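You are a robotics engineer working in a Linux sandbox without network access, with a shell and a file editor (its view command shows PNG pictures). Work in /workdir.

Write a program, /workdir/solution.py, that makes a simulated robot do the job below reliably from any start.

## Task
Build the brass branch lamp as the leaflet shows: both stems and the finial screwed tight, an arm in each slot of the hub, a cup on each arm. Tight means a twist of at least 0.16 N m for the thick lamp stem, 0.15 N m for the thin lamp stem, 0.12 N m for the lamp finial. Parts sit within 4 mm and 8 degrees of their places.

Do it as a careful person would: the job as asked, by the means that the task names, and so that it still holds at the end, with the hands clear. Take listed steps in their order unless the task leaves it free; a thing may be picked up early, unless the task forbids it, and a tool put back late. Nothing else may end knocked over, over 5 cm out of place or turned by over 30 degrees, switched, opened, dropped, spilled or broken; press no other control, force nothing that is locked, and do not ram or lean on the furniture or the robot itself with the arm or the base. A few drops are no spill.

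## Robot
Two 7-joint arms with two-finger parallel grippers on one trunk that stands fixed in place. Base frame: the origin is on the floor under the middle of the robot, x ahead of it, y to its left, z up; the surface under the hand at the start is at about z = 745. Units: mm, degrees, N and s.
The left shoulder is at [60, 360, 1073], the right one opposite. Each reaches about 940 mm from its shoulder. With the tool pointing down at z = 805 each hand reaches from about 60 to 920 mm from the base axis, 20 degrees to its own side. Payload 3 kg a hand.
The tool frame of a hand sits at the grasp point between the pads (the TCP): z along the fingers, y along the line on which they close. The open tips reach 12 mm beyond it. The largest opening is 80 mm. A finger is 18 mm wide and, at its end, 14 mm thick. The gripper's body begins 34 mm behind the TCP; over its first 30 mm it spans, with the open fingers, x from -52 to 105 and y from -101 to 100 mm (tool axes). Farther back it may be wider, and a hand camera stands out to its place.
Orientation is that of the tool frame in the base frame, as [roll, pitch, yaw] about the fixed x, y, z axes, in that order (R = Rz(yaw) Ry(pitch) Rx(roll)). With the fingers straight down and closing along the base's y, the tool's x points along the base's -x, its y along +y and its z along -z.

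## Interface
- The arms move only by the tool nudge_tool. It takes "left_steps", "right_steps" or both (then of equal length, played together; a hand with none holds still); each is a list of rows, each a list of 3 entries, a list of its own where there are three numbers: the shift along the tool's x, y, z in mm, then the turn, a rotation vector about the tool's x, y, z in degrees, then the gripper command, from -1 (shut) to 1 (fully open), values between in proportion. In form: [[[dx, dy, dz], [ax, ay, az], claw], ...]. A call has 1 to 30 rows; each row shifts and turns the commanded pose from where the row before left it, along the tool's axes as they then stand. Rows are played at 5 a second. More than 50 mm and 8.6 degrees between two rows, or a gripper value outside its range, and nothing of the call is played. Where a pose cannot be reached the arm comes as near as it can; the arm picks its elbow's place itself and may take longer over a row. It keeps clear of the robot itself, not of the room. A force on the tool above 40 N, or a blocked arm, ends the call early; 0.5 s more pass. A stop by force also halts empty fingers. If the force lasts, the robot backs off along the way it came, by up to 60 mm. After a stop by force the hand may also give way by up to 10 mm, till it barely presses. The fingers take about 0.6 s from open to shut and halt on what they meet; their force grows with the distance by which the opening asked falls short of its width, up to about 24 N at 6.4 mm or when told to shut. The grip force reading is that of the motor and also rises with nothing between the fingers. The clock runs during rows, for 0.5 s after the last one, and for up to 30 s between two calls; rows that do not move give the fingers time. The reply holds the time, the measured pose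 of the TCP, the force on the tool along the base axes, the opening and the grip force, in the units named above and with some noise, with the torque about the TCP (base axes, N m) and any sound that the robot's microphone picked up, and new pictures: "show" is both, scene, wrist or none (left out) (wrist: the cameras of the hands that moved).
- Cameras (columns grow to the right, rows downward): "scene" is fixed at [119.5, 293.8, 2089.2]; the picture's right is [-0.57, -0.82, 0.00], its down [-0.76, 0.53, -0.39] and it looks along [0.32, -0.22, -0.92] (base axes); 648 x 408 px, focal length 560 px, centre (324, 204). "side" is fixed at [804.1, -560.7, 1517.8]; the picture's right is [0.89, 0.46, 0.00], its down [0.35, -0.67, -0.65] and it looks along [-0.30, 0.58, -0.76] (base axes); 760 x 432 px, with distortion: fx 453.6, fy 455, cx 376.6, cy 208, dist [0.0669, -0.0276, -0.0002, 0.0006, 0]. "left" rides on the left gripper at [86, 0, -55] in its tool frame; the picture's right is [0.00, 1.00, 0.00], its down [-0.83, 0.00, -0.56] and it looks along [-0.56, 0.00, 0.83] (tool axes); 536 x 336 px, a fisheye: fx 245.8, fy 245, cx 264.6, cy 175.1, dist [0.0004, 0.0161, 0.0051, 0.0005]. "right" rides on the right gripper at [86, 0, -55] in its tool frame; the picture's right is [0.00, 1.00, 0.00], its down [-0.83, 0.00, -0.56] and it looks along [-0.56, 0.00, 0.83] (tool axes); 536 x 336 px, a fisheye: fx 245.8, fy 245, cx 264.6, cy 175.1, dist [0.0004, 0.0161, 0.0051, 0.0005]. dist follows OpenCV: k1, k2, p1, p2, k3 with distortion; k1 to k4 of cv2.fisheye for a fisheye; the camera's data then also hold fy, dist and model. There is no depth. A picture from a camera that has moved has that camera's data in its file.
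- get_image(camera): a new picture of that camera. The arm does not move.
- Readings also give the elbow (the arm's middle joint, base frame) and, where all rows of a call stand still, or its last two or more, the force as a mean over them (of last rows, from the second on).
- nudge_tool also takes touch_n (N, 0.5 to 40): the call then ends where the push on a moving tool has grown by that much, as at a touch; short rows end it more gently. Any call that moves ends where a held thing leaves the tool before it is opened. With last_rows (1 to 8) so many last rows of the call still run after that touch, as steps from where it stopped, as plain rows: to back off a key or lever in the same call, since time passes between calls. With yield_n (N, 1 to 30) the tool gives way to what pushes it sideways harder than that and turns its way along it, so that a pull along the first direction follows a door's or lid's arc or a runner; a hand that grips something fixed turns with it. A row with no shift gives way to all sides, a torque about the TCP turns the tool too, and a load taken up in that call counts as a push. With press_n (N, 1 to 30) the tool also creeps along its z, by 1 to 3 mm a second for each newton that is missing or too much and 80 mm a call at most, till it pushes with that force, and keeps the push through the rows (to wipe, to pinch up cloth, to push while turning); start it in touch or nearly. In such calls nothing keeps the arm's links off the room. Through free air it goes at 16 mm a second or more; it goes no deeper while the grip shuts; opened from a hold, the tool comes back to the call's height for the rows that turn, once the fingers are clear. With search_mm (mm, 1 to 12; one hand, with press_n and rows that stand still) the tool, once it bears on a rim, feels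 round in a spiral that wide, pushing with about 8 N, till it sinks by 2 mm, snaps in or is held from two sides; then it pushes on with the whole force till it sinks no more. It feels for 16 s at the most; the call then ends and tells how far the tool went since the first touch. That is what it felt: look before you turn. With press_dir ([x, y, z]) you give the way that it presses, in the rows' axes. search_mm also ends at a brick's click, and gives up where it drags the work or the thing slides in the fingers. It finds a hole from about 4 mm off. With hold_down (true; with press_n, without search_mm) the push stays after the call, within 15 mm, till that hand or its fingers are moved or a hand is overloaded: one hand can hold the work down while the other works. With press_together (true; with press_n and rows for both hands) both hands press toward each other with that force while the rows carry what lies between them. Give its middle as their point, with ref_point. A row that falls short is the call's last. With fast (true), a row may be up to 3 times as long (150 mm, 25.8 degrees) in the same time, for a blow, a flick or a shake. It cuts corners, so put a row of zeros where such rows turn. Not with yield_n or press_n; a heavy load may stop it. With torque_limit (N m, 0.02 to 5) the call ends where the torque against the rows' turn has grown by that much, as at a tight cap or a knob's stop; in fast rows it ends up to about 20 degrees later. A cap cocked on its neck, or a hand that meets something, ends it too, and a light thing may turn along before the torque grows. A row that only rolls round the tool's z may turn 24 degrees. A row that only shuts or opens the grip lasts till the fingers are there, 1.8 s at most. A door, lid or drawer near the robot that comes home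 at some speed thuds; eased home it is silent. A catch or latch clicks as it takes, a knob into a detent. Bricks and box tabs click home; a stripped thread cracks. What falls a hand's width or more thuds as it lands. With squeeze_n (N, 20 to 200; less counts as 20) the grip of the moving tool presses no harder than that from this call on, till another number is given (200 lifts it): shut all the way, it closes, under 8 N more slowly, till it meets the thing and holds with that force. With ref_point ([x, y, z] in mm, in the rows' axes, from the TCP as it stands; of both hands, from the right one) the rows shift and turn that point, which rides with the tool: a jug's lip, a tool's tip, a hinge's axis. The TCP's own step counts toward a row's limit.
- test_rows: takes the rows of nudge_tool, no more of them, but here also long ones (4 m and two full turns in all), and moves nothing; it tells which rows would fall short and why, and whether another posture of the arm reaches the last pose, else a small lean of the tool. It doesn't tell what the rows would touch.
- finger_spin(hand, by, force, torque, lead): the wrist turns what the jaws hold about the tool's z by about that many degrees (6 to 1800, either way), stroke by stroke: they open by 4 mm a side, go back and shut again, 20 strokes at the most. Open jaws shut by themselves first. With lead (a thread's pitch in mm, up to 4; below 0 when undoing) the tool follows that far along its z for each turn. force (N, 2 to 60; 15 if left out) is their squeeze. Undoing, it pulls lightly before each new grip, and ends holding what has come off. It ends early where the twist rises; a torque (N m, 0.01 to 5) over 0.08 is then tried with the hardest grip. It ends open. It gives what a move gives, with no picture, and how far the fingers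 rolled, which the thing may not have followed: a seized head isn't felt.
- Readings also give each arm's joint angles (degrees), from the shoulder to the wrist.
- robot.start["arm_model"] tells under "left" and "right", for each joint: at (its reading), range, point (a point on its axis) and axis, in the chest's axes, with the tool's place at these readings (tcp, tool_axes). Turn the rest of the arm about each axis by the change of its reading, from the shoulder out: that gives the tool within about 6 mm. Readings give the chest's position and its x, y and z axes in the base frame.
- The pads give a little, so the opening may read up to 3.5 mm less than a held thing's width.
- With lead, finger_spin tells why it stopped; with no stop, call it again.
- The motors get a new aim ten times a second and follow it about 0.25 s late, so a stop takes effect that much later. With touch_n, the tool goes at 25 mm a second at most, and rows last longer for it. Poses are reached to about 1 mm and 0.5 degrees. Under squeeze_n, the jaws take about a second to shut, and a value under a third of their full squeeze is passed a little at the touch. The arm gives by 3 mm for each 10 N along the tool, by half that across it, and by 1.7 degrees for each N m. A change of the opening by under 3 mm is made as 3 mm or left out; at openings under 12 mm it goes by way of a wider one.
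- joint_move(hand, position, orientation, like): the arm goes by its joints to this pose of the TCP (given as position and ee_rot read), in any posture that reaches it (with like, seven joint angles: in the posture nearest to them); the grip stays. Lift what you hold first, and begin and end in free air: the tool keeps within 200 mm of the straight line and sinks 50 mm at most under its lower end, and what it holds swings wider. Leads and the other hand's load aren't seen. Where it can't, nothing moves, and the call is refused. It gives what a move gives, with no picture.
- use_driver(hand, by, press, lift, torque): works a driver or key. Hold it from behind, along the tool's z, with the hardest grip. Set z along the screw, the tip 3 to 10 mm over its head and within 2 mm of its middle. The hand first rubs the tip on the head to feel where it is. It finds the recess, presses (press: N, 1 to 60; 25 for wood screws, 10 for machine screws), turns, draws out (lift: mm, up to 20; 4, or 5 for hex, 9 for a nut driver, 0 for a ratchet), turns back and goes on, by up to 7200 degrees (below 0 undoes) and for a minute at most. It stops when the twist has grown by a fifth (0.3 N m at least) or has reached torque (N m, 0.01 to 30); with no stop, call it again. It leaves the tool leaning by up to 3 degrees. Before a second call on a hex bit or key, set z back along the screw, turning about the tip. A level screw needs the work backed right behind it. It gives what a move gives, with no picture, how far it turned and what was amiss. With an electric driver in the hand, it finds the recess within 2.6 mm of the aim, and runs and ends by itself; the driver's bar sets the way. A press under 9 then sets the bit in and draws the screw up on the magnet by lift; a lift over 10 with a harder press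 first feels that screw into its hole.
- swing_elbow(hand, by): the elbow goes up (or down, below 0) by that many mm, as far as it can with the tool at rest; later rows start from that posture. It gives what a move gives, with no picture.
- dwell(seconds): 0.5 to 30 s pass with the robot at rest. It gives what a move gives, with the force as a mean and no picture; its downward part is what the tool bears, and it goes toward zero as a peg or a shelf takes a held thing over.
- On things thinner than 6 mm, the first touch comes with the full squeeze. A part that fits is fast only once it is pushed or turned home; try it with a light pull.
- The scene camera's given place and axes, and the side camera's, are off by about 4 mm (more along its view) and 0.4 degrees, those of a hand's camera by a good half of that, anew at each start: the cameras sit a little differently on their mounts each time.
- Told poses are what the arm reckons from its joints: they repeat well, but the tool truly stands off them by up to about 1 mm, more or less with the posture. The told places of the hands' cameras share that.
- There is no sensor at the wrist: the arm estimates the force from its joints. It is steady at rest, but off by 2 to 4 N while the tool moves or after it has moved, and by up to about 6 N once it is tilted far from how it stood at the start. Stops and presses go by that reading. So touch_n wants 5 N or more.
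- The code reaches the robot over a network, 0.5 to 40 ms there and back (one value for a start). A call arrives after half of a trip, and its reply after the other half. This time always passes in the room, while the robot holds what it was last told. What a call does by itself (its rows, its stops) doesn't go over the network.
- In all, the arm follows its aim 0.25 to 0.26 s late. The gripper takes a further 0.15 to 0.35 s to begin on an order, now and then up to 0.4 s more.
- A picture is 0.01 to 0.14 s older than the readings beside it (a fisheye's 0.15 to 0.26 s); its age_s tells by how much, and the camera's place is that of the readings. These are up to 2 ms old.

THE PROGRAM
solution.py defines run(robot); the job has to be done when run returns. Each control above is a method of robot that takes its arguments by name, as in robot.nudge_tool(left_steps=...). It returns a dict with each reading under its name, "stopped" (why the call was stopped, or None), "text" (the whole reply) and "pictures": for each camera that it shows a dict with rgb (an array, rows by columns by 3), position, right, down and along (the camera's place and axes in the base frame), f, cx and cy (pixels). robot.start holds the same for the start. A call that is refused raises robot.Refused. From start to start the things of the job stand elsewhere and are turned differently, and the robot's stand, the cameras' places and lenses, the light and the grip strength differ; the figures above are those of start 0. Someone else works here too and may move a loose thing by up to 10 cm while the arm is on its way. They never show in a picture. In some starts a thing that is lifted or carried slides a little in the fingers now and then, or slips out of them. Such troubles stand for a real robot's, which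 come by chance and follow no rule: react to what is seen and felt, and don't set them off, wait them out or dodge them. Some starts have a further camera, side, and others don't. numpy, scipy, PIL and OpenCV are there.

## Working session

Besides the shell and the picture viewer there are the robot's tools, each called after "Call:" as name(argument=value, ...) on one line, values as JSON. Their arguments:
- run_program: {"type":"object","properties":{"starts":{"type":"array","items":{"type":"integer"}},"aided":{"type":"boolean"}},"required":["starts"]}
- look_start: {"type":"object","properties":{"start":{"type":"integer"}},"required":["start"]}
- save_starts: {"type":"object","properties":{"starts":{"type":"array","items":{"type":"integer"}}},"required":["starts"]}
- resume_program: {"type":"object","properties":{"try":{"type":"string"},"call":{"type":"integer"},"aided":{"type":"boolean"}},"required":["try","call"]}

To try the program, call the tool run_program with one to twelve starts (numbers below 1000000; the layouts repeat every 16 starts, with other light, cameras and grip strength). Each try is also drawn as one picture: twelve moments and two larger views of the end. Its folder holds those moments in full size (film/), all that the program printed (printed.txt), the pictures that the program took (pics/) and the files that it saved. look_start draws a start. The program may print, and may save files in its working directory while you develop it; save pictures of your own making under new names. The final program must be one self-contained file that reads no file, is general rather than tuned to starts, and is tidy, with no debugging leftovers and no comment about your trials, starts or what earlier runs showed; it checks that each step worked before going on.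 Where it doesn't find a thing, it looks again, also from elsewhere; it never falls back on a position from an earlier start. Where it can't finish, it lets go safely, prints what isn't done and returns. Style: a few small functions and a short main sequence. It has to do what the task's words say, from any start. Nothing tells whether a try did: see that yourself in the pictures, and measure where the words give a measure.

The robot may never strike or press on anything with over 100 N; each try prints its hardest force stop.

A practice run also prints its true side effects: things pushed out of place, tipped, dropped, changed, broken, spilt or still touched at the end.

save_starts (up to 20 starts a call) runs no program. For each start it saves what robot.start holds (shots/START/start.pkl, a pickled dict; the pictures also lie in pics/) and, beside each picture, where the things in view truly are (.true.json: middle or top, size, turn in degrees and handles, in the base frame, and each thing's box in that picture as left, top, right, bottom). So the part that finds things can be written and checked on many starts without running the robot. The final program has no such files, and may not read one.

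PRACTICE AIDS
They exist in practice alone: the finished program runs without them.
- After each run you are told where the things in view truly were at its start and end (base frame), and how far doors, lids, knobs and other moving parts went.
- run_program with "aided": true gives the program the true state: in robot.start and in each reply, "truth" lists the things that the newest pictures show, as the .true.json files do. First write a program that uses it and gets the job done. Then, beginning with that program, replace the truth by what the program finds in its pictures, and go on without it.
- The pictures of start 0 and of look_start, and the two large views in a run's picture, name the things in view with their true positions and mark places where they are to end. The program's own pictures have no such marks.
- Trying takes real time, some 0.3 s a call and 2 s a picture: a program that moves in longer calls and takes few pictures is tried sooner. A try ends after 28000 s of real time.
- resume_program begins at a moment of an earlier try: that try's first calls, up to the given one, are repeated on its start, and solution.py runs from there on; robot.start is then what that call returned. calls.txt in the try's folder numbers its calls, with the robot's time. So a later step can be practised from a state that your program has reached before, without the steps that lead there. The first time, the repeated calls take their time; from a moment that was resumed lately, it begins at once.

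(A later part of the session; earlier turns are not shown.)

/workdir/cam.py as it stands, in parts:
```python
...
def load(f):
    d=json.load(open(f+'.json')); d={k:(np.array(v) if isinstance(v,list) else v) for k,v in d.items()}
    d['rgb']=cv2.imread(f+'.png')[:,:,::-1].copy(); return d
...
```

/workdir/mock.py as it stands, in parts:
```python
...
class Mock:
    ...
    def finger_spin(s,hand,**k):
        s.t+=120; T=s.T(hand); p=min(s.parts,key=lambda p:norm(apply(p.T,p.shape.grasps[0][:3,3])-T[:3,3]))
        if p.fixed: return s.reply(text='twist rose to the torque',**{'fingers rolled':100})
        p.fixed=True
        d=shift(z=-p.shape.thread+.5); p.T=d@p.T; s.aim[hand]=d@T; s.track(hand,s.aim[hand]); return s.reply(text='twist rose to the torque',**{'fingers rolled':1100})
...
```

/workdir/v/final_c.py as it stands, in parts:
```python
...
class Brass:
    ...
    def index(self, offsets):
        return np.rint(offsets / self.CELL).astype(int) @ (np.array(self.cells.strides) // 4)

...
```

Call:
run_program(starts=[168,169,170,171,172,173,174,175,176,177,178,179])

```text
start 168: the program ran to its end; ended at 2096 s after 1145 calls; force stops 0; side effects: samai arm on the floor; picture: runs/042_start168/film.png
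truly, at the start (base frame, mm): slotted lamp hub middle [705.0, -218.0, 764.0], turned -171.0 degrees; lamp arm middle [465.0, 149.0, 756.0], turned 46.0 degrees; lamp arm middle [739.0, 364.0, 758.0], turned -91.0 degrees; lamp arm middle [517.0, 7.0, 758.0], turned 171.0 degrees; lamp arm middle [487.0, 117.0, 757.0], turned 44.0 degrees; lamp arm middle [721.0, 227.0, 776.0], turned -90.0 degrees; wick cup middle [554.0, -148.0, 766.0], turned -20.0 degrees; wick cup middle [504.0, -332.0, 766.0], turned 49.0 degrees; wick cup middle [462.0, -162.0, 766.0], turned -106.0 degrees; wick cup middle [471.0, -231.0, 766.0], turned -87.0 degrees; wick cup middle [631.0, -321.0, 766.0], turned -90.0 degrees; top dish middle [539.0, 379.0, 765.0], turned -36.0 degrees; thick lamp stem middle [521.0, -101.0, 798.0], turned -90.0 degrees; thin lamp stem middle [673.0, -346.0, 765.0], turned 0.0 degrees; lamp finial middle [580.0, -225.0, 765.0], turned 82.0 degrees; lamp foot middle [641.0, 29.0, 773.0], turned -90.0 degrees
truly, at the end (base frame, mm): slotted lamp hub middle [641.0, 30.0, 856.0], turned -18.0 degrees; lamp arm middle [-68.0, 667.0, 5.0], turned -87.0 degrees; lamp arm middle [686.0, -4.0, 870.0], turned -36.0 degrees; lamp arm middle [687.0, 63.0, 870.0], turned 36.0 degrees; lamp arm middle [623.0, 84.0, 870.0], turned 108.0 degrees; lamp arm middle [623.0, -24.0, 870.0], turned -108.0 degrees; wick cup middle [554.0, -148.0, 766.0], turned -20.0 degrees; wick cup middle [504.0, -332.0, 766.0], turned 49.0 degrees; wick cup middle [462.0, -162.0, 766.0], turned -106.0 degrees; wick cup middle [471.0, -231.0, 766.0], turned -87.0 degrees; wick cup middle [631.0, -321.0, 766.0], turned -90.0 degrees; top dish middle [640.0, 30.0, 941.0], turned -128.0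 degrees; thick lamp stem middle [640.0, 29.0, 830.0], turned -34.0 degrees; thin lamp stem middle [641.0, 29.0, 914.0], turned -88.0 degrees; lamp finial middle [641.0, 29.0, 977.0], turned 80.0 degrees; teacloth middle [645.0, 533.0, 768.0], its own corners [[612.0, 518.0, 745.0], [681.0, 462.0, 746.0], [725.0, 602.0, 746.0], [555.0, 584.0, 746.0]], 29% lying open
Setback: the dish has slipped out
Setback: the arm was not gripped
Setback: the arm was not gripped
Setback: no arm can be taken
Setback: no arm can be taken
Setback: no arm can be taken
Setback: no arm can be taken
Setback: no arm can be taken
Setback: no arm can be taken
Setback: no arm can be taken
Setback: no arm can be taken
Not done: arm, cup, cup, cup, cup, cup, the last check of threads and seats

start 169: the program ran to its end; ended at 1389 s after 636 calls; force stops 0; side effects: none; picture: runs/042_start169/film.png
truly, at the start (base frame, mm): slotted lamp hub middle [741.0, -142.0, 764.0], turned -31.0 degrees; lamp arm middle [532.0, 168.0, 758.0], turned 127.0 degrees; lamp arm middle [606.0, 177.0, 776.0], turned -90.0 degrees; lamp arm middle [661.0, 177.0, 776.0], turned -90.0 degrees; lamp arm middle [716.0, 177.0, 776.0], turned -90.0 degrees; lamp arm middle [771.0, 177.0, 776.0], turned -90.0 degrees; wick cup middle [549.0, -309.0, 766.0], turned 79.0 degrees; wick cup middle [762.0, -351.0, 766.0], turned -88.0 degrees; wick cup middle [721.0, -291.0, 766.0], turned -90.0 degrees; wick cup middle [622.0, -287.0, 766.0], turned -107.0 degrees; wick cup middle [618.0, -142.0, 766.0], turned 170.0 degrees; top dish middle [627.0, 337.0, 765.0], turned -179.0 degrees; thick lamp stem middle [571.0, -151.0, 798.0], turned -90.0 degrees; thin lamp stem middle [603.0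, -391.0, 765.0], turned 171.0 degrees; lamp finial middle [757.0, -300.0, 765.0], turned -148.0 degrees; green parts board middle [671.0, -21.0, 759.0], turned -90.0 degrees
truly, at the end (base frame, mm): slotted lamp hub middle [648.0, -21.0, 856.0], turned -163.0 degrees; lamp arm middle [694.0, 11.0, 870.0], turned 35.0 degrees; lamp arm middle [693.0, -56.0, 870.0], turned -37.0 degrees; lamp arm middle [630.0, 32.0, 870.0], turned 107.0 degrees; lamp arm middle [591.0, -21.0, 870.0], turned 179.0 degrees; lamp arm middle [630.0, -75.0, 870.0], turned -109.0 degrees; wick cup middle [721.0, -76.0, 895.0], turned -164.0 degrees; wick cup middle [722.0, 31.0, 895.0], turned 85.0 degrees; wick cup middle [620.0, 65.0, 895.0], turned -126.0 degrees; wick cup middle [557.0, -21.0, 895.0], turned -125.0 degrees; wick cup middle [619.0, -108.0, 895.0], turned 143.0 degrees; top dish middle [647.0, -22.0, 941.0], turned 78.0 degrees; thick lamp stem middle [647.0, -22.0, 830.0], turned -75.0 degrees; thin lamp stem middle [647.0, -22.0, 914.0], turned -66.0 degrees; lamp finial middle [647.0, -22.0, 977.0], turned -132.0 degrees; teacloth middle [695.0, 483.0, 768.0], its own corners [[662.0, 468.0, 745.0], [731.0, 412.0, 746.0], [775.0, 552.0, 746.0], [605.0, 534.0, 746.0]], 29% lying open
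The lamp is built.

start 170: the program ran to its end; ended at 1329 s after 640 calls; force stops 0; side effects: none; picture: runs/042_start170/film.png
truly, at the start (base frame, mm): slotted lamp hub middle [603.0, -135.0, 764.0], turned -81.0 degrees; lamp arm middle [451.0, 227.0, 776.0], turned -90.0 degrees; lamp arm middle [524.0, 290.0, 758.0], turned -46.0 degrees; lamp arm middle [460.0, 110.0, 758.0], turned 170.0 degrees; lamp arm middle [616.0, 227.0, 776.0], turned -90.0 degrees; lamp arm middle [702.0, 301.0, 758.0], turned -96.0 degrees; wick cup middle [415.0, -299.0, 766.0], turned 100.0 degrees; wick cup middle [541.0, -241.0, 766.0], turned -90.0 degrees; wick cup middle [670.0, -284.0, 766.0], turned -155.0 degrees; wick cup middle [501.0, -321.0, 766.0], turned -90.0 degrees; wick cup middle [518.0, -99.0, 766.0], turned 179.0 degrees; top dish middle [506.0, 379.0, 765.0], turned 86.0 degrees; thick lamp stem middle [453.0, -202.0, 770.0], turned -70.0 degrees; thin lamp stem middle [605.0, -274.0, 765.0], turned 6.0 degrees; lamp finial middle [638.0, -222.0, 765.0], turned 176.0 degrees; lamp foot middle [591.0, 29.0, 773.0], turned -90.0 degrees
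truly, at the end (base frame, mm): slotted lamp hub middle [591.0, 29.0, 856.0], turned 125.0 degrees; lamp arm middle [636.0, -5.0, 870.0], turned -37.0 degrees; lamp arm middle [572.0, -25.0, 870.0], turned -109.0 degrees; lamp arm middle [637.0, 61.0, 870.0], turned 35.0 degrees; lamp arm middle [574.0, 83.0, 870.0], turned 107.0 degrees; lamp arm middle [534.0, 30.0, 870.0], turned 179.0 degrees; wick cup middle [665.0, 81.0, 895.0], turned -57.0 degrees; wick cup middle [565.0, 116.0, 895.0], turned -55.0 degrees; wick cup middle [499.0, 31.0, 895.0], turned -163.0 degrees; wick cup middle [561.0, -57.0, 895.0], turned 54.0 degrees; wick cup middle [663.0, -26.0, 895.0], turned 125.0 degrees; top dish middle [591.0, 29.0, 941.0], turned 7.0 degrees; thick lamp stem middle [591.0, 29.0, 830.0], turned 56.0 degrees; thin lamp stem middle [591.0, 29.0, 914.0], turned -117.0 degrees; lamp finial middle [591.0, 29.0, 977.0], turned -133.0 degrees; teacloth middle [595.0, 533.0, 768.0], its own corners [[562.0, 518.0, 745.0], [631.0, 462.0, 746.0], [675.0, 602.0, 746.0], [505.0, 585.0, 746.0]], 29% lying open
Setback: the dish is not where it was
The lamp is built.

start 171: the program ran to its end; ended at 1320 s after 602 calls; force stops 0; side effects: none; picture: runs/042_start171/film.png
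truly, at the start (base frame, mm): slotted lamp hub middle [718.0, -152.0, 764.0], turned -67.0 degrees; lamp arm middle [513.0, 274.0, 756.0], turned 84.0 degrees; lamp arm middle [540.0, 214.0, 767.0], turned -133.0 degrees; lamp arm middle [518.0, 143.0, 756.0], turned -4.0 degrees; lamp arm middle [716.0, 227.0, 776.0], turned -90.0 degrees; lamp arm middle [771.0, 227.0, 776.0], turned -90.0 degrees; wick cup middle [523.0, -169.0, 766.0], turned 80.0 degrees; wick cup middle [654.0, -304.0, 766.0], turned -161.0 degrees; wick cup middle [762.0, -234.0, 766.0], turned -127.0 degrees; wick cup middle [567.0, -323.0, 766.0], turned 65.0 degrees; wick cup middle [752.0, -315.0, 766.0], turned 125.0 degrees; top dish middle [596.0, 366.0, 765.0], turned -111.0 degrees; thick lamp stem middle [571.0, -101.0, 798.0], turned -90.0 degrees; thin lamp stem middle [631.0, -161.0, 800.0], turned -90.0 degrees; lamp finial middle [612.0, -92.0, 765.0], turned 39.0 degrees; lamp foot middle [691.0, 29.0, 773.0], turned -90.0 degrees
truly, at the end (base frame, mm): slotted lamp hub middle [648.0, 29.0, 856.0], turned 120.0 degrees; lamp arm middle [690.0, -9.0, 870.0], turned -42.0 degrees; lamp arm middle [624.0, -23.0, 870.0], turned -114.0 degrees; lamp arm middle [696.0, 57.0, 870.0], turned 30.0 degrees; lamp arm middle [636.0, 84.0, 870.0], turned 102.0 degrees; lamp arm middle [591.0, 35.0, 870.0], turned 174.0 degrees; wick cup middle [628.0, 117.0, 895.0], turned 80.0 degrees; wick cup middle [726.0, 75.0, 895.0], turned -132.0 degrees; wick cup middle [715.0, -32.0, 895.0], turned 49.0 degrees; wick cup middle [610.0, -54.0, 895.0], turned 49.0 degrees; wick cup middle [557.0, 38.0, 895.0], turned 82.0 degrees; top dish middle [647.0, 29.0, 941.0], turned 146.0 degrees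; thick lamp stem middle [648.0, 29.0, 830.0], turned -15.0 degrees; thin lamp stem middle [648.0, 29.0, 914.0], turned -108.0 degrees; lamp finial middle [648.0, 29.0, 977.0], turned -135.0 degrees; teacloth middle [695.0, 533.0, 768.0], its own corners [[662.0, 518.0, 745.0], [731.0, 462.0, 746.0], [775.0, 602.0, 746.0], [605.0, 584.0, 746.0]], 29% lying open
The lamp is built.

start 172: the program ran to its end; ended at 1723 s after 892 calls; force stops 0; side effects: none; picture: runs/042_start172/film.png
truly, at the start (base frame, mm): slotted lamp hub middle [592.0, -41.0, 764.0], turned 166.0 degrees; lamp arm middle [459.0, 142.0, 758.0], turned -123.0 degrees; lamp arm middle [424.0, 320.0, 757.0], turned -25.0 degrees; lamp arm middle [561.0, 327.0, 776.0], turned -90.0 degrees; lamp arm middle [616.0, 327.0, 776.0], turned -90.0 degrees; lamp arm middle [690.0, 359.0, 767.0], turned -125.0 degrees; wick cup middle [540.0, -160.0, 766.0], turned 67.0 degrees; wick cup middle [417.0, -212.0, 766.0], turned -157.0 degrees; wick cup middle [667.0, -230.0, 766.0], turned 128.0 degrees; wick cup middle [499.0, -233.0, 766.0], turned 134.0 degrees; wick cup middle [630.0, -153.0, 766.0], turned -54.0 degrees; top dish middle [524.0, 452.0, 765.0], turned -154.0 degrees; thick lamp stem middle [475.0, 0.0, 770.0], turned 66.0 degrees; thin lamp stem middle [674.0, -64.0, 765.0], turned 12.0 degrees; lamp finial middle [444.0, -73.0, 765.0], turned 37.0 degrees; lamp foot middle [591.0, 129.0, 773.0], turned -90.0 degrees
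truly, at the end (base frame, mm): slotted lamp hub middle [591.0, 127.0, 856.0], turned -162.0 degrees; lamp arm middle [637.0, 94.0, 870.0], turned -36.0 degrees; lamp arm middle [574.0, 72.0, 870.0], turned -108.0 degrees; lamp arm middle [573.0, 180.0, 870.0], turned 108.0 degrees; lamp arm middle [636.0, 160.0, 870.0], turned 36.0 degrees; lamp arm middle [534.0, 126.0, 870.0], turned -180.0 degrees; wick cup middle [564.0, 39.0, 895.0], turned 94.0 degrees; wick cup middle [562.0, 212.0, 895.0], turned 161.0 degrees; wick cup middle [665.0, 74.0, 895.0], turned -90.0 degrees; wick cup middle [664.0, 181.0, 895.0], turned 86.0 degrees; wick cup middle [500.0, 126.0, 895.0], turned -18.0 degrees; top dish middle [591.0, 126.0, 941.0], turned -92.0 degrees; thick lamp stem middle [591.0, 126.0, 830.0], turned 17.0 degrees; thin lamp stem middle [591.0, 126.0, 914.0], turned -78.0 degrees; lamp finial middle [591.0, 126.0, 977.0], turned 86.0 degrees; teacloth middle [595.0, 633.0, 768.0], its own corners [[562.0, 618.0, 745.0], [631.0, 562.0, 746.0], [675.0, 702.0, 746.0], [505.0, 685.0, 746.0]], 29% lying open
Setback: the thick stem is not where it was
Setback: the arm does not go in
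Setback: the cup has slipped out
Setback: the right arm was stopped on its way
Setback: the cup has slipped out
The lamp is built.

start 173: the program ran to its end; ended at 1344 s after 617 calls; force stops 0; side effects: none; picture: runs/042_start173/film.png
truly, at the start (base frame, mm): slotted lamp hub middle [625.0, -1.0, 764.0], turned -25.0 degrees; lamp arm middle [565.0, 324.0, 758.0], turned 67.0 degrees; lamp arm middle [476.0, 140.0, 758.0], turned -51.0 degrees; lamp arm middle [536.0, 207.0, 758.0], turned 162.0 degrees; lamp arm middle [489.0, 466.0, 758.0], turned -56.0 degrees; lamp arm middle [693.0, 386.0, 758.0], turned -65.0 degrees; wick cup middle [465.0, -127.0, 766.0], turned -1.0 degrees; wick cup middle [591.0, -141.0, 766.0], turned -90.0 degrees; wick cup middle [703.0, -96.0, 766.0], turned -131.0 degrees; wick cup middle [546.0, -195.0, 766.0], turned -109.0 degrees; wick cup middle [692.0, -226.0, 766.0], turned -98.0 degrees; top dish middle [557.0, 472.0, 765.0], turned 73.0 degrees; thick lamp stem middle [497.0, 7.0, 770.0], turned 160.0 degrees; thin lamp stem middle [546.0, -56.0, 765.0], turned 61.0 degrees; lamp finial middle [634.0, -213.0, 765.0], turned -167.0 degrees; lamp foot middle [641.0, 129.0, 773.0], turned -90.0 degrees
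truly, at the end (base frame, mm): slotted lamp hub middle [640.0, 129.0, 856.0], turned -84.0 degrees; lamp arm middle [617.0, 181.0, 870.0], turned 114.0 degrees; lamp arm middle [689.0, 101.0, 870.0], turned -30.0 degrees; lamp arm middle [682.0, 167.0, 870.0], turned 42.0 degrees; lamp arm middle [628.0, 74.0, 870.0], turned -102.0 degrees; lamp arm middle [583.0, 123.0, 870.0], turned -174.0 degrees; wick cup middle [603.0, 212.0, 895.0], turned -47.0 degrees; wick cup middle [549.0, 120.0, 895.0], turned -84.0 degrees; wick cup middle [621.0, 40.0, 895.0], turned -47.0 degrees; wick cup middle [708.0, 190.0, 895.0], turned -120.0 degrees; wick cup middle [719.0, 84.0, 895.0], turned -16.0 degrees; top dish middle [640.0, 130.0, 941.0], turned 47.0 degrees; thick lamp stem middle [640.0, 130.0, 830.0], turned -94.0 degrees; thin lamp stem middle [640.0, 130.0, 914.0], turned -66.0 degrees; lamp finial middle [640.0, 130.0, 977.0], turned -121.0 degrees; teacloth middle [645.0, 633.0, 768.0], its own corners [[612.0, 618.0, 745.0], [681.0, 562.0, 746.0], [725.0, 702.0, 746.0], [555.0, 684.0, 746.0]], 29% lying open
The lamp is built.

start 174: the program ran to its end; ended at 1480 s after 704 calls; force stops 0; side effects: none; picture: runs/042_start174/film.png
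truly, at the start (base frame, mm): slotted lamp hub middle [663.0, -46.0, 764.0], turned -65.0 degrees; lamp arm middle [420.0, 213.0, 767.0], turned 97.0 degrees; lamp arm middle [417.0, 132.0, 757.0], turned -57.0 degrees; lamp arm middle [518.0, 279.0, 758.0], turned 9.0 degrees; lamp arm middle [616.0, 277.0, 776.0], turned -90.0 degrees; lamp arm middle [671.0, 277.0, 776.0], turned -90.0 degrees; wick cup middle [440.0, -201.0, 766.0], turned -179.0 degrees; wick cup middle [574.0, -178.0, 766.0], turned 53.0 degrees; wick cup middle [659.0, -179.0, 766.0], turned 45.0 degrees; wick cup middle [475.0, -290.0, 766.0], turned 127.0 degrees; wick cup middle [581.0, -271.0, 766.0], turned -90.0 degrees; top dish middle [527.0, 398.0, 765.0], turned -27.0 degrees; thick lamp stem middle [516.0, -38.0, 770.0], turned -121.0 degrees; thin lamp stem middle [593.0, -110.0, 765.0], turned 38.0 degrees; lamp finial middle [664.0, -270.0, 765.0], turned 172.0 degrees; lamp foot middle [591.0, 79.0, 773.0], turned -90.0 degrees
truly, at the end (base frame, mm): slotted lamp hub middle [590.0, 79.0, 856.0], turned -91.0 degrees; lamp arm middle [574.0, 134.0, 870.0], turned 107.0 degrees; lamp arm middle [636.0, 45.0, 870.0], turned -37.0 degrees; lamp arm middle [572.0, 26.0, 870.0], turned -109.0 degrees; lamp arm middle [637.0, 112.0, 870.0], turned 35.0 degrees; lamp arm middle [534.0, 80.0, 870.0], turned 179.0 degrees; wick cup middle [665.0, 132.0, 895.0], turned 11.0 degrees; wick cup middle [564.0, 166.0, 895.0], turned -162.0 degrees; wick cup middle [500.0, 81.0, 895.0], turned 55.0 degrees; wick cup middle [561.0, -6.0, 895.0], turned 52.0 degrees; wick cup middle [663.0, 25.0, 895.0], turned -127.0 degrees; top dish middle [591.0, 79.0, 941.0], turned -30.0 degrees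; thick lamp stem middle [591.0, 79.0, 830.0], turned -91.0 degrees; thin lamp stem middle [591.0, 79.0, 914.0], turned -99.0 degrees; lamp finial middle [591.0, 79.0, 977.0], turned -104.0 degrees; teacloth middle [595.0, 583.0, 768.0], its own corners [[562.0, 568.0, 745.0], [631.0, 512.0, 746.0], [675.0, 652.0, 746.0], [505.0, 635.0, 746.0]], 29% lying open
Setback: the dish has slipped out
Setback: the cup was not gripped
The lamp is built.

start 175: the program ran to its end; ended at 1516 s after 726 calls; force stops 0; side effects: none; picture: runs/042_start175/film.png
truly, at the start (base frame, mm): slotted lamp hub middle [585.0, -103.0, 764.0], turned 3.0 degrees; lamp arm middle [479.0, 161.0, 758.0], turned 134.0 degrees; lamp arm middle [556.0, 227.0, 776.0], turned -90.0 degrees; lamp arm middle [611.0, 227.0, 776.0], turned -90.0 degrees; lamp arm middle [688.0, 289.0, 758.0], turned 107.0 degrees; lamp arm middle [468.0, 116.0, 756.0], turned -27.0 degrees; wick cup middle [470.0, -339.0, 766.0], turned 165.0 degrees; wick cup middle [696.0, -239.0, 766.0], turned -109.0 degrees; wick cup middle [710.0, -164.0, 766.0], turned -8.0 degrees; wick cup middle [597.0, -183.0, 766.0], turned -97.0 degrees; wick cup middle [687.0, -323.0, 766.0], turned 55.0 degrees; top dish middle [591.0, 359.0, 765.0], turned -90.0 degrees; thick lamp stem middle [518.0, -178.0, 770.0], turned 127.0 degrees; thin lamp stem middle [628.0, -245.0, 765.0], turned 130.0 degrees; lamp finial middle [472.0, -276.0, 765.0], turned 104.0 degrees; lamp foot middle [641.0, 29.0, 773.0], turned -90.0 degrees
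truly, at the end (base frame, mm): slotted lamp hub middle [641.0, 28.0, 856.0], turned -90.0 degrees; lamp arm middle [687.0, 62.0, 870.0], turned 36.0 degrees; lamp arm middle [687.0, -5.0, 870.0], turned -36.0 degrees; lamp arm middle [584.0, 29.0, 870.0], turned 180.0 degrees; lamp arm middle [624.0, 83.0, 870.0], turned 108.0 degrees; lamp arm middle [624.0, -26.0, 870.0], turned -108.0 degrees; wick cup middle [613.0, -58.0, 895.0], turned -160.0 degrees; wick cup middle [715.0, -25.0, 895.0], turned 16.0 degrees; wick cup middle [550.0, 29.0, 895.0], turned -54.0 degrees; wick cup middle [614.0, 115.0, 895.0], turned 55.0 degrees; wick cup middle [715.0, 81.0, 895.0], turned -164.0 degrees; top dish middle [642.0, 28.0, 941.0], turned 148.0 degrees; thick lamp stem middle [641.0, 28.0, 830.0], turned 55.0 degrees; thin lamp stem middle [641.0, 28.0, 914.0], turned 83.0 degrees; lamp finial middle [641.0, 28.0, 977.0], turned 74.0 degrees; teacloth middle [645.0, 533.0, 768.0], its own corners [[612.0, 518.0, 745.0], [681.0, 462.0, 746.0], [725.0, 602.0, 746.0], [555.0, 585.0, 746.0]], 29% lying open
Setback: the arm has slipped out
Setback: the arm has slipped out
Setback: the arm was not gripped
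The lamp is built.

start 176: the program ran to its end; ended at 1407 s after 656 calls; force stops 0; side effects: none; picture: runs/042_start176/film.png
truly, at the start (base frame, mm): slotted lamp hub middle [741.0, -61.0, 764.0], turned -90.0 degrees; lamp arm middle [541.0, 164.0, 758.0], turned 100.0 degrees; lamp arm middle [606.0, 277.0, 776.0], turned -90.0 degrees; lamp arm middle [661.0, 277.0, 776.0], turned -90.0 degrees; lamp arm middle [716.0, 277.0, 776.0], turned -90.0 degrees; lamp arm middle [771.0, 277.0, 776.0], turned -90.0 degrees; wick cup middle [539.0, -208.0, 766.0], turned 165.0 degrees; wick cup middle [651.0, -226.0, 766.0], turned 109.0 degrees; wick cup middle [737.0, -251.0, 766.0], turned -107.0 degrees; wick cup middle [551.0, -275.0, 766.0], turned -159.0 degrees; wick cup middle [737.0, -127.0, 766.0], turned 16.0 degrees; top dish middle [597.0, 439.0, 765.0], turned -173.0 degrees; thick lamp stem middle [624.0, -163.0, 770.0], turned 11.0 degrees; thin lamp stem middle [571.0, -40.0, 765.0], turned -154.0 degrees; lamp finial middle [559.0, -95.0, 765.0], turned 66.0 degrees; lamp foot middle [691.0, 79.0, 773.0], turned -90.0 degrees
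truly, at the end (base frame, mm): slotted lamp hub middle [648.0, 79.0, 856.0], turned -30.0 degrees; lamp arm middle [686.0, 37.0, 870.0], turned -48.0 degrees; lamp arm middle [642.0, 136.0, 870.0], turned 96.0 degrees; lamp arm middle [700.0, 102.0, 870.0], turned 24.0 degrees; lamp arm middle [619.0, 30.0, 870.0], turned -120.0 degrees; lamp arm middle [593.0, 91.0, 870.0], turned 168.0 degrees; wick cup middle [639.0, 169.0, 895.0], turned 146.0 degrees; wick cup middle [559.0, 98.0, 895.0], turned 114.0 degrees; wick cup middle [709.0, 11.0, 895.0], turned 8.0 degrees; wick cup middle [731.0, 116.0, 895.0], turned 6.0 degrees; wick cup middle [602.0, 1.0, 895.0], turned 116.0 degrees; top dish middle [648.0, 79.0, 941.0], turned 53.0 degrees; thick lamp stem middle [648.0, 79.0, 830.0], turned 61.0 degrees; thin lamp stem middle [648.0, 79.0, 914.0], turned -86.0 degrees; lamp finial middle [648.0, 79.0, 977.0], turned -136.0 degrees; teacloth middle [695.0, 583.0, 768.0], its own corners [[662.0, 568.0, 745.0], [731.0, 512.0, 746.0], [775.0, 652.0, 746.0], [605.0, 634.0, 746.0]], 29% lying open
Setback: the cup has slipped out
The lamp is built.

start 177: the program ran to its end; ended at 2030 s after 792 calls; force stops 0; side effects: none; picture: runs/042_start177/film.png
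truly, at the start (base frame, mm): slotted lamp hub middle [765.0, -100.0, 764.0], turned -170.0 degrees; lamp arm middle [544.0, 289.0, 767.0], turned 163.0 degrees; lamp arm middle [548.0, 217.0, 758.0], turned -156.0 degrees; lamp arm middle [520.0, 75.0, 756.0], turned 17.0 degrees; lamp arm middle [716.0, 277.0, 776.0], turned -90.0 degrees; lamp arm middle [790.0, 281.0, 758.0], turned -119.0 degrees; wick cup middle [516.0, -134.0, 766.0], turned -102.0 degrees; wick cup middle [744.0, -269.0, 766.0], turned 166.0 degrees; wick cup middle [536.0, -44.0, 766.0], turned 116.0 degrees; wick cup middle [529.0, -271.0, 766.0], turned -35.0 degrees; wick cup middle [621.0, -284.0, 766.0], turned -29.0 degrees; top dish middle [562.0, 411.0, 765.0], turned 157.0 degrees; thick lamp stem middle [612.0, -179.0, 770.0], turned 131.0 degrees; thin lamp stem middle [675.0, -120.0, 765.0], turned -57.0 degrees; lamp finial middle [603.0, -79.0, 765.0], turned 67.0 degrees; lamp foot middle [691.0, 79.0, 773.0], turned -90.0 degrees
truly, at the end (base frame, mm): slotted lamp hub middle [648.0, 77.0, 856.0], turned -176.0 degrees; lamp arm middle [618.0, 29.0, 870.0], turned -122.0 degrees; lamp arm middle [684.0, 34.0, 870.0], turned -50.0 degrees; lamp arm middle [700.0, 99.0, 870.0], turned 22.0 degrees; lamp arm middle [643.0, 134.0, 870.0], turned 94.0 degrees; lamp arm middle [592.0, 91.0, 870.0], turned 166.0 degrees; wick cup middle [731.0, 111.0, 895.0], turned -177.0 degrees; wick cup middle [600.0, 0.0, 895.0], turned -139.0 degrees; wick cup middle [641.0, 168.0, 895.0], turned 2.0 degrees; wick cup middle [559.0, 99.0, 895.0], turned 3.0 degrees; wick cup middle [706.0, 7.0, 895.0], turned 149.0 degrees; top dish middle [647.0, 78.0, 941.0], turned 46.0 degrees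; thick lamp stem middle [648.0, 77.0, 830.0], turned 57.0 degrees; thin lamp stem middle [648.0, 77.0, 914.0], turned -88.0 degrees; lamp finial middle [648.0, 77.0, 977.0], turned -109.0 degrees; teacloth middle [695.0, 583.0, 768.0], its own corners [[662.0, 568.0, 745.0], [731.0, 512.0, 746.0], [775.0, 652.0, 746.0], [605.0, 635.0, 746.0]], 29% lying open
Setback: the cup is not where it was
Setback: the threads are not felt to be tight
Setback: the threads are not felt to be tight
Setback: the threads are not felt to be tight
The lamp is built.

start 178: the program ran to its end; ended at 1435 s after 665 calls; force stops 0; side effects: none; picture: runs/042_start178/film.png
truly, at the start (base frame, mm): slotted lamp hub middle [524.0, -46.0, 764.0], turned -16.0 degrees; lamp arm middle [524.0, 382.0, 755.0], turned -123.0 degrees; lamp arm middle [543.0, 177.0, 758.0], turned -135.0 degrees; lamp arm middle [661.0, 327.0, 776.0], turned -90.0 degrees; lamp arm middle [716.0, 327.0, 776.0], turned -90.0 degrees; lamp arm middle [586.0, 261.0, 758.0], turned -147.0 degrees; wick cup middle [514.0, -148.0, 766.0], turned -5.0 degrees; wick cup middle [739.0, -238.0, 766.0], turned 48.0 degrees; wick cup middle [761.0, -1.0, 766.0], turned 45.0 degrees; wick cup middle [746.0, -144.0, 766.0], turned 47.0 degrees; wick cup middle [666.0, -225.0, 766.0], turned -86.0 degrees; top dish middle [599.0, 495.0, 765.0], turned -148.0 degrees; thick lamp stem middle [533.0, -212.0, 770.0], turned 53.0 degrees; thin lamp stem middle [663.0, -46.0, 765.0], turned 154.0 degrees; lamp finial middle [622.0, -6.0, 765.0], turned -130.0 degrees; lamp foot middle [691.0, 129.0, 773.0], turned -90.0 degrees
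truly, at the end (base frame, mm): slotted lamp hub middle [647.0, 131.0, 856.0], turned -36.0 degrees; lamp arm middle [594.0, 149.0, 870.0], turned 162.0 degrees; lamp arm middle [681.0, 85.0, 870.0], turned -54.0 degrees; lamp arm middle [701.0, 149.0, 870.0], turned 18.0 degrees; lamp arm middle [614.0, 86.0, 870.0], turned -126.0 degrees; lamp arm middle [648.0, 188.0, 870.0], turned 90.0 degrees; wick cup middle [561.0, 160.0, 895.0], turned 31.0 degrees; wick cup middle [593.0, 58.0, 895.0], turned 35.0 degrees; wick cup middle [648.0, 222.0, 895.0], turned 33.0 degrees; wick cup middle [700.0, 58.0, 895.0], turned -144.0 degrees; wick cup middle [734.0, 159.0, 895.0], turned 108.0 degrees; top dish middle [647.0, 131.0, 941.0], turned 119.0 degrees; thick lamp stem middle [647.0, 131.0, 830.0], turned -98.0 degrees; thin lamp stem middle [647.0, 131.0, 914.0], turned 128.0 degrees; lamp finial middle [647.0, 131.0, 977.0], turned 78.0 degrees; teacloth middle [695.0, 633.0, 768.0], its own corners [[662.0, 618.0, 745.0], [731.0, 562.0, 746.0], [775.0, 702.0, 746.0], [605.0, 684.0, 746.0]], 29% lying open
The lamp is built.

start 179: the program ran to its end; ended at 2024 s after 1049 calls; force stops 0; side effects: none; picture: runs/042_start179/film.png
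truly, at the start (base frame, mm): slotted lamp hub middle [641.0, -61.0, 764.0], turned -90.0 degrees; lamp arm middle [463.0, 205.0, 758.0], turned 155.0 degrees; lamp arm middle [418.0, 435.0, 755.0], turned -91.0 degrees; lamp arm middle [561.0, 277.0, 776.0], turned -90.0 degrees; lamp arm middle [616.0, 277.0, 776.0], turned -90.0 degrees; lamp arm middle [674.0, 413.0, 758.0], turned -87.0 degrees; wick cup middle [429.0, -170.0, 766.0], turned -45.0 degrees; wick cup middle [528.0, -194.0, 766.0], turned -13.0 degrees; wick cup middle [662.0, -170.0, 766.0], turned -21.0 degrees; wick cup middle [414.0, -257.0, 766.0], turned -44.0 degrees; wick cup middle [629.0, -263.0, 766.0], turned 26.0 degrees; top dish middle [480.0, 420.0, 765.0], turned -7.0 degrees; thick lamp stem middle [595.0, -126.0, 770.0], turned -64.0 degrees; thin lamp stem middle [453.0, -47.0, 765.0], turned 157.0 degrees; lamp finial middle [669.0, -110.0, 765.0], turned 6.0 degrees; lamp foot middle [591.0, 79.0, 773.0], turned -90.0 degrees
truly, at the end (base frame, mm): slotted lamp hub middle [591.0, 79.0, 856.0], turned 124.0 degrees; lamp arm middle [638.0, 111.0, 870.0], turned 34.0 degrees; lamp arm middle [636.0, 44.0, 870.0], turned -38.0 degrees; lamp arm middle [576.0, 134.0, 870.0], turned 106.0 degrees; lamp arm middle [571.0, 26.0, 870.0], turned -110.0 degrees; lamp arm middle [534.0, 82.0, 870.0], turned 178.0 degrees; wick cup middle [500.0, 83.0, 895.0], turned 51.0 degrees; wick cup middle [663.0, 23.0, 895.0], turned -53.0 degrees; wick cup middle [559.0, -6.0, 895.0], turned -56.0 degrees; wick cup middle [567.0, 166.0, 895.0], turned -128.0 degrees; wick cup middle [667.0, 130.0, 895.0], turned 123.0 degrees; top dish middle [591.0, 79.0, 941.0], turned 10.0 degrees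; thick lamp stem middle [591.0, 79.0, 830.0], turned -104.0 degrees; thin lamp stem middle [591.0, 79.0, 914.0], turned -86.0 degrees; lamp finial middle [591.0, 79.0, 977.0], turned -176.0 degrees; teacloth middle [595.0, 583.0, 768.0], its own corners [[562.0, 568.0, 745.0], [631.0, 512.0, 746.0], [675.0, 652.0, 746.0], [505.0, 635.0, 746.0]], 29% lying open
Setback: the right arm was stopped on its way
Setback: the cup has slipped out
Setback: the cup has slipped out
Setback: the left arm was stopped on its way
Setback: one cup lay under the branches
The lamp is built.
```

```bash
cd /workdir; ls runs/042_start168 runs/042_start168/film; head -3 runs/042_start168/calls.txt | cut -c1-250; grep -n "finger_spin" runs/042_start177/calls.txt | cut -c1-260; ls runs/042_start168/pics | grep png | tr '\n' ' ' | cut -c1-1900
```

```text
runs/042_start168:
calls.txt
film
film.png
pics
printed.txt
solution.py

runs/042_start168/film:
00_0s.png
01_40s.png
02_70s.png
03_186s.png
04_328s.png
05_487s.png
06_683s.png
07_939s.png
08_1286s.png
09_1669s.png
10_1851s.png
11_2096s.png
1 1.1 s nudge_tool
2 2.0 s nudge_tool
3 3.0 s joint_move
66:66 177.3 s finger_spin
67:67 203.1 s finger_spin
140:140 379.6 s finger_spin
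141:141 425.5 s finger_spin
211:211 597.9 s finger_spin
212:212 659.3 s finger_spin
213:213 695.1 s finger_spin
665:665 1477.7 s finger_spin
666:666 1537.0 s finger_spin
667:667 1566.8 s finger_spin
668:668 1568.8 s finger_spin
704:704 1684.3 s finger_spin
705:705 1753.8 s finger_spin
706:706 1755.8 s finger_spin
742:742 1875.6 s finger_spin
743:743 1941.2 s finger_spin
744:744 1943.2 s finger_spin
779:779 2007.8 s finger_spin
000_left.png 000_right.png 000_scene.png 000_side.png 005_left.png 008_left.png 010_left.png 013_left.png 015_left.png 018_left.png 021_right.png 024_right.png 026_right.png 029_right.png 031_right.png 034_right.png 038_left.png 045_left.png 047_left.png 050_right.png 052_right.png 056_right.png 070_right.png 076_right.png 078_right.png 082_left.png 084_left.png 085_right.png 088_left.png 089_right.png 093_left.png 094_right.png 099_right.png 1000_left.png 1003_left.png 1005_left.png 1008_right.png 1010_right.png 1012_right.png 1014_right.png 1017_left.png 1020_right.png 1023_left.png 1026_right.png 1032_left.png 1034_left.png 1036_left.png 1038_left.png 1041_right.png 1043_right.png 1045_right.png 1047_right.png 104_right.png 1050_left.png 1053_right.png 1056_left.png 1059_left.png 1061_left.png 1063_left.png 1066_right.png 1069_right.png 1071_right.png 1073_right.png 1076_left.png 1079_right.png 1082_left.png 1084_left.png 1087_left.png 1089_left.png 1092_right.png 1094_right.png 1096_right.png 1098_right.png 1102_left.png 1105_right.png 1108_left.png 1111_right.png 1116_left.png 1118_left.png 1121_left.png 1123_left.png 1126_right.png 1128_right.png 112_right.png 1130_right.png 1132_right.png 1135_left.png 1138_right.png 113_left.png 1141_left.png 1143_left.png 1145_left.png 1147_left.png 1150_right.png 1152_right.png 1154_right.png 1156_right.png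 1159_left.png 1162_right.png 1165_left.png 1168_left.png 1170_left.png 1172_left.png 1176_right.png 1179_right.png 1181_right.png 1183_right.png 1186_left.png 1189_right.png 1192_left.png 1195_right.png 120_right.png 121_left.png 125_left.png 129_right.png 131_right.png 134_right.png 147_left.png 152_left.png 159_left.png 162_left.png 164_left.png 166_left.png 169_right.png 173_right.png 175_right.png 177_right.png 180_left.png 185_left.png 188_left.png 190_right.png 192_right.png 195_right.png 196_right.png 197_left.png 
```

View /workdir/runs/042_start168/film.png

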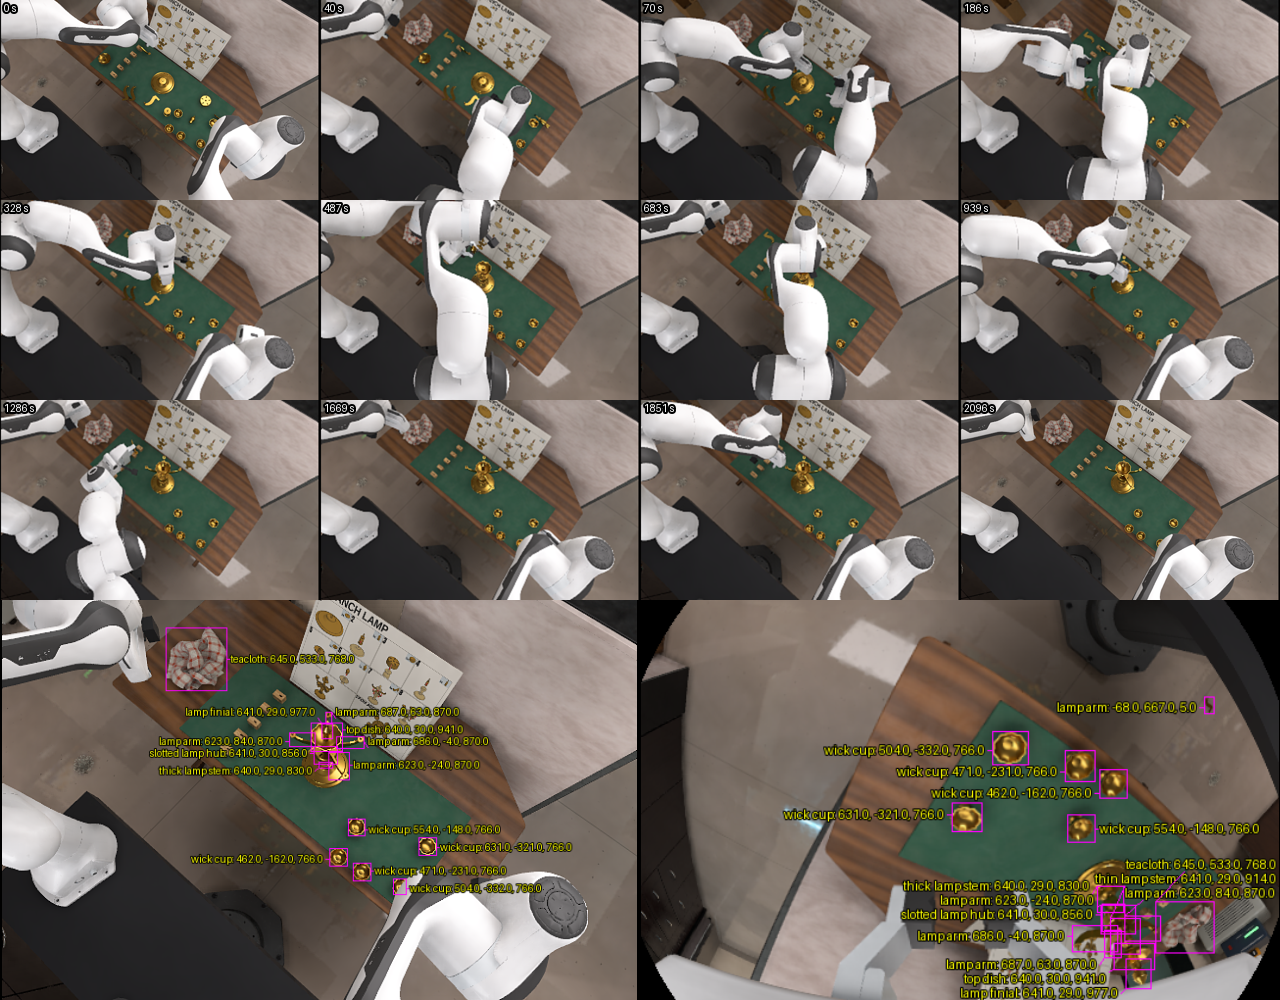

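```bash
cd /workdir; python3 - <<'EOF'
import glob,json,numpy as np
d='runs/042_start168/pics/'
for f in sorted(glob.glob(d+'*_[lr]*.json'),key=lambda f:int(f.split('/')[-1].split('_')[0])):
    n=int(f.split('/')[-1].split('_')[0])
    if 225<n<800:
        j=json.load(open(f)); p=np.array(j['position'])
        if p[2]<935 and p[0]<600 and p[1]>0: print(f.split('/')[-1],p.round(),np.round(j['along'],2))
EOF
```

```text
263_right.json [561.  40. 896.] [-0.06 -0.37 -0.93]
268_right.json [564.  51. 872.] [-0.07 -0.37 -0.93]
350_right.json [452. 105. 896.] [-0.18  0.19 -0.97]
440_right.json [477.  57. 894.] [-0.2   0.32 -0.93]
476_left.json [554. 174. 886.] [-0.41 -0.29 -0.86]
481_left.json [556. 177. 860.] [-0.42 -0.29 -0.86]
524_left.json [587. 195. 904.] [ 0.28 -0.85 -0.44]
533_left.json [588. 192. 882.] [ 0.27 -0.83 -0.49]
```

```bash
cd /workdir; cat runs/042_start168/printed.txt | head -20; python3 - <<'EOF'
import glob,json,numpy as np
d='runs/042_start168/pics/'
for f in sorted(glob.glob(d+'*_[lr]*.json'),key=lambda f:int(f.split('/')[-1].split('_')[0])):
    n=int(f.split('/')[-1].split('_')[0])
    if 520<n<720:
        j=json.load(open(f)); p=np.array(j['position'])
        if p[2]<960: print(f.split('/')[-1],p.round(),np.round(j['along'],2))
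EOF
```

```text
Setback: the dish has slipped out
Setback: the arm was not gripped
Setback: the arm was not gripped
Setback: no arm can be taken
Setback: no arm can be taken
Setback: no arm can be taken
Setback: no arm can be taken
Setback: no arm can be taken
Setback: no arm can be taken
Setback: no arm can be taken
Setback: no arm can be taken
Not done: arm, cup, cup, cup, cup, cup, the last check of threads and seats
522_right.json [ 461. -122.  960.] [ 0.51  0.51 -0.69]
523_right.json [ 461. -122.  960.] [ 0.51  0.51 -0.69]
524_left.json [587. 195. 904.] [ 0.28 -0.85 -0.44]
530_right.json [ 461. -122.  960.] [ 0.51  0.51 -0.69]
533_left.json [588. 192. 882.] [ 0.27 -0.83 -0.49]
534_right.json [ 461. -122.  960.] [ 0.51  0.51 -0.69]
624_left.json [720. 361. 886.] [-0.   -0.72 -0.69]
629_left.json [720. 348. 862.] [ 0.   -0.73 -0.69]
636_right.json [491. 136. 939.] [0.9  0.39 0.19]
643_right.json [551. 124. 943.] [0.9 0.4 0.2]
649_right.json [496. 123. 940.] [0.89 0.39 0.22]
650_left.json [631. 307. 869.] [-0.36 -0.63  0.69]
656_right.json [438. 133. 935.] [0.89 0.39 0.22]
657_left.json [601. 256. 880.] [-0.36 -0.63  0.69]
663_left.json [657. 255. 880.] [-0.36 -0.62  0.69]
670_left.json [687. 305. 869.] [-0.37 -0.62  0.69]
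675_right.json [ 638. -170.  942.] [ 0.26  0.86 -0.44]
687_right.json [ 586. -130.  879.] [ 0.27  0.84 -0.47]
```

```bash
cd /workdir; python3 - <<'EOF'
from PIL import Image,ImageDraw
import glob,json
d='runs/042_start168/pics/'
fs=sorted(glob.glob(d+'*_[lr]*.png'),key=lambda f:int(f.split('/')[-1].split('_')[0]))
ns=[int(f.split('/')[-1].split('_')[0]) for f in fs]
def nxt(n,k):
    i=ns.index(n); return fs[i:i+k]
print([f.split('/')[-1] for f in nxt(350,10)],[f.split('/')[-1] for f in nxt(440,14)])
sel=[nxt(350,1)[0],nxt(350,2)[1],nxt(440,1)[0],nxt(440,2)[1],nxt(440,3)[2],d+'476_left.png']
im=Image.new('RGB',(536*3,336*2))
for i,f in enumerate(sel):
    a=Image.open(f).convert('RGB').resize((536,336)); ImageDraw.Draw(a).text((5,5),f.split('/')[-1],fill='yellow'); im.paste(a,(536*(i%3),336*(i//3)))
im.save('v/m168.png')
EOF
```

```text
['350_right.png', '363_left.png', '365_left.png', '367_left.png', '369_left.png', '372_right.png', '374_right.png', '376_right.png', '378_right.png', '381_left.png'] ['440_right.png', '452_left.png', '454_left.png', '456_left.png', '458_left.png', '461_right.png', '463_right.png', '465_right.png', '467_right.png', '470_left.png', '473_right.png', '476_left.png', '481_left.png', '489_left.png']
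```

View /workdir/v/m168.png

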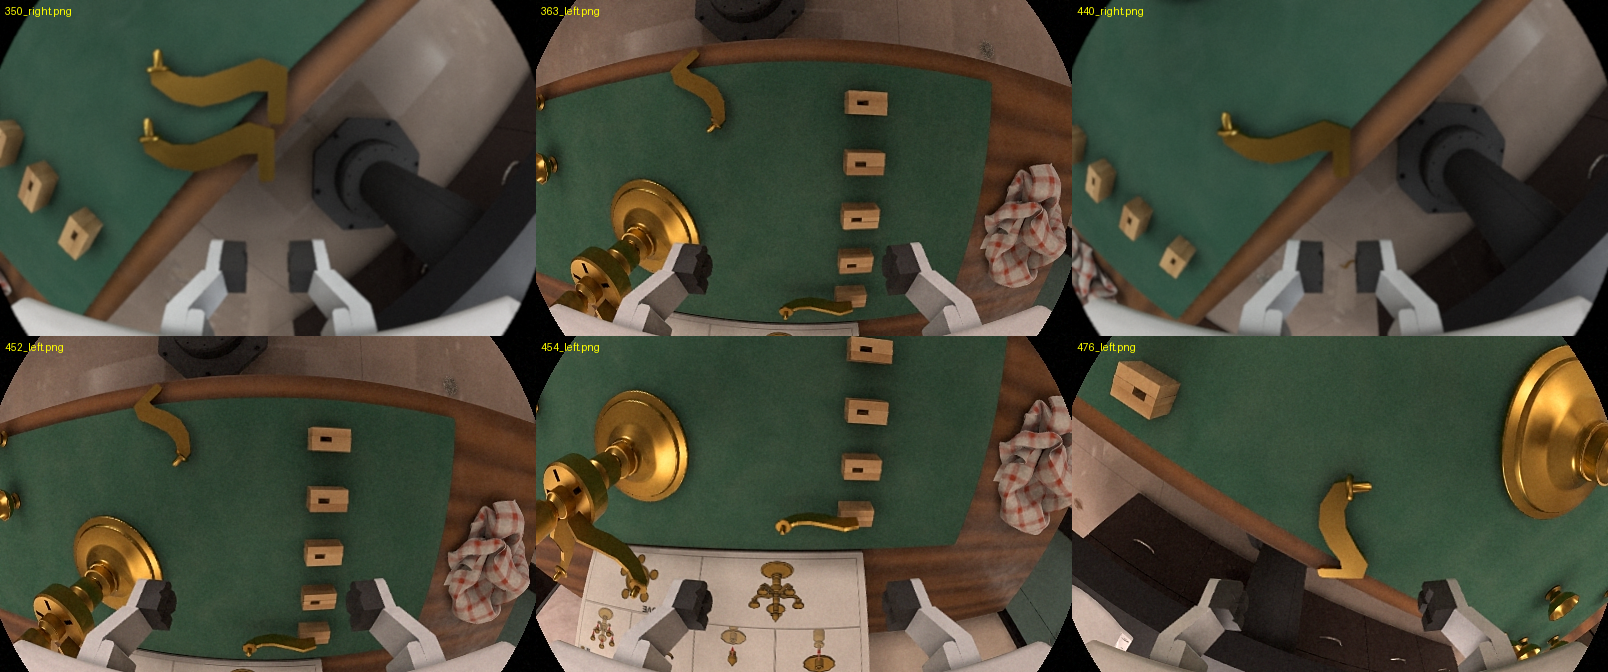

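```bash
cd /workdir; cat > solution.py <<'EOF'
import numpy as np
def run(robot):
    s = robot.start
    hand = min(("left", "right"), key=lambda h: np.hypot(s[h + "_position"][0] - 648, s[h + "_position"][1] - 77))
    def show(tag, r):
        extra = [l for l in r["text"].split("\n") if not l.startswith(("left_", "right_", "chest", "t:"))]
        print(tag, r["t"], r[hand + "_position"], r[hand + "_wrist_torque"], r[hand + "_joint angles"][6], " | ".join(extra)[:200])
    show("start", s)
    for force in (40, 40, 40, 60, 25, 25, 15, 15):
        show(force, robot.finger_spin(hand=hand, by=200, force=force, torque=0.24, lead=1.25))
EOF
cat t24.py; grep -n "tighten(" src/*.py; sed -n '/^def seat(/,/^$/p' src/k_fit.py
```

```text
"""for every logged pick: room between open fingers and the part itself, overhang, outcome"""
from dev import *
import re
def nums(s): return [float(x) for x in re.findall(r'-?\d+\.?\d*(?:e-?\d+)?',s)]
SH={s.name:s for s in KIT}; rows=[]
for d in sorted(sum((glob.glob('runs/%s_start*'%r) for r in sys.argv[1:]),[])):
    L=open(d+'/log.txt').read().split('\n'); board=None
    for i,l in enumerate(L):
        if l.startswith('board'): board=np.array(nums(l))
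        if not l.startswith('pick '): continue
        name=re.match(r'pick (.*) (left|right) hold',l).group(1); hold=int(nums(l)[0]); short=None; strained=False; w=None; ok=True; sup=None
        for j in range(i+1,min(i+40,len(L))):
            m=L[j]
            if 'see support' in m: sup=nums(m)[0]; pl=L[j+1]; strained='strained' in L[j+2]
            if m.startswith('  short'): short=nums(m)[0]; tl=L[j-1]
            if m.startswith('  width'): w=nums(m)
            if m.startswith('TROUBLE'): ok=m[8:]; break
            if m.startswith('  hold'): hs=nums(m)[0]; break
        if short is None: continue
        t=nums(tl.split('[',1)[1])[:6]
        off=np.abs(np.array(t[:2])-board)-(163,403)
        rows.append((d[5:],name,hold,strained,short,w and w[0],sup,off.max().round(),ok,hs if ok is True else 0))
print(len(rows),'picks')
for r in rows:
    if r[8] is not True or r[9]<.45: print('BAD',*r)
import collections
for k,v in sorted(collections.Counter((r[1],r[2],r[3],r[7]>0,r[8] is True) for r in rows if r[1]=='arm' or r[3]).items()): print(k,v)
src/k_fit.py:197:def tighten(hand, shape, twist, least=0):
src/k_fit.py:219:    return tighten(hand, shape, shape.twist, 600)
src/l_main.py:103:def retighten(bench):
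src/l_main.py:115:    tight = hand.feel(finial.pose @ grasp, 3) < 3 and tighten(hand, FINIAL, THICK.twist)
src/l_main.py:144:            retighten(bench)
def seat(bench, hand, place):
    """Seats the held part in its place, under the eye of the other hand, and lets go of it."""
    shape = place.shape
    goal, way, side = present(bench, hand, place)
```

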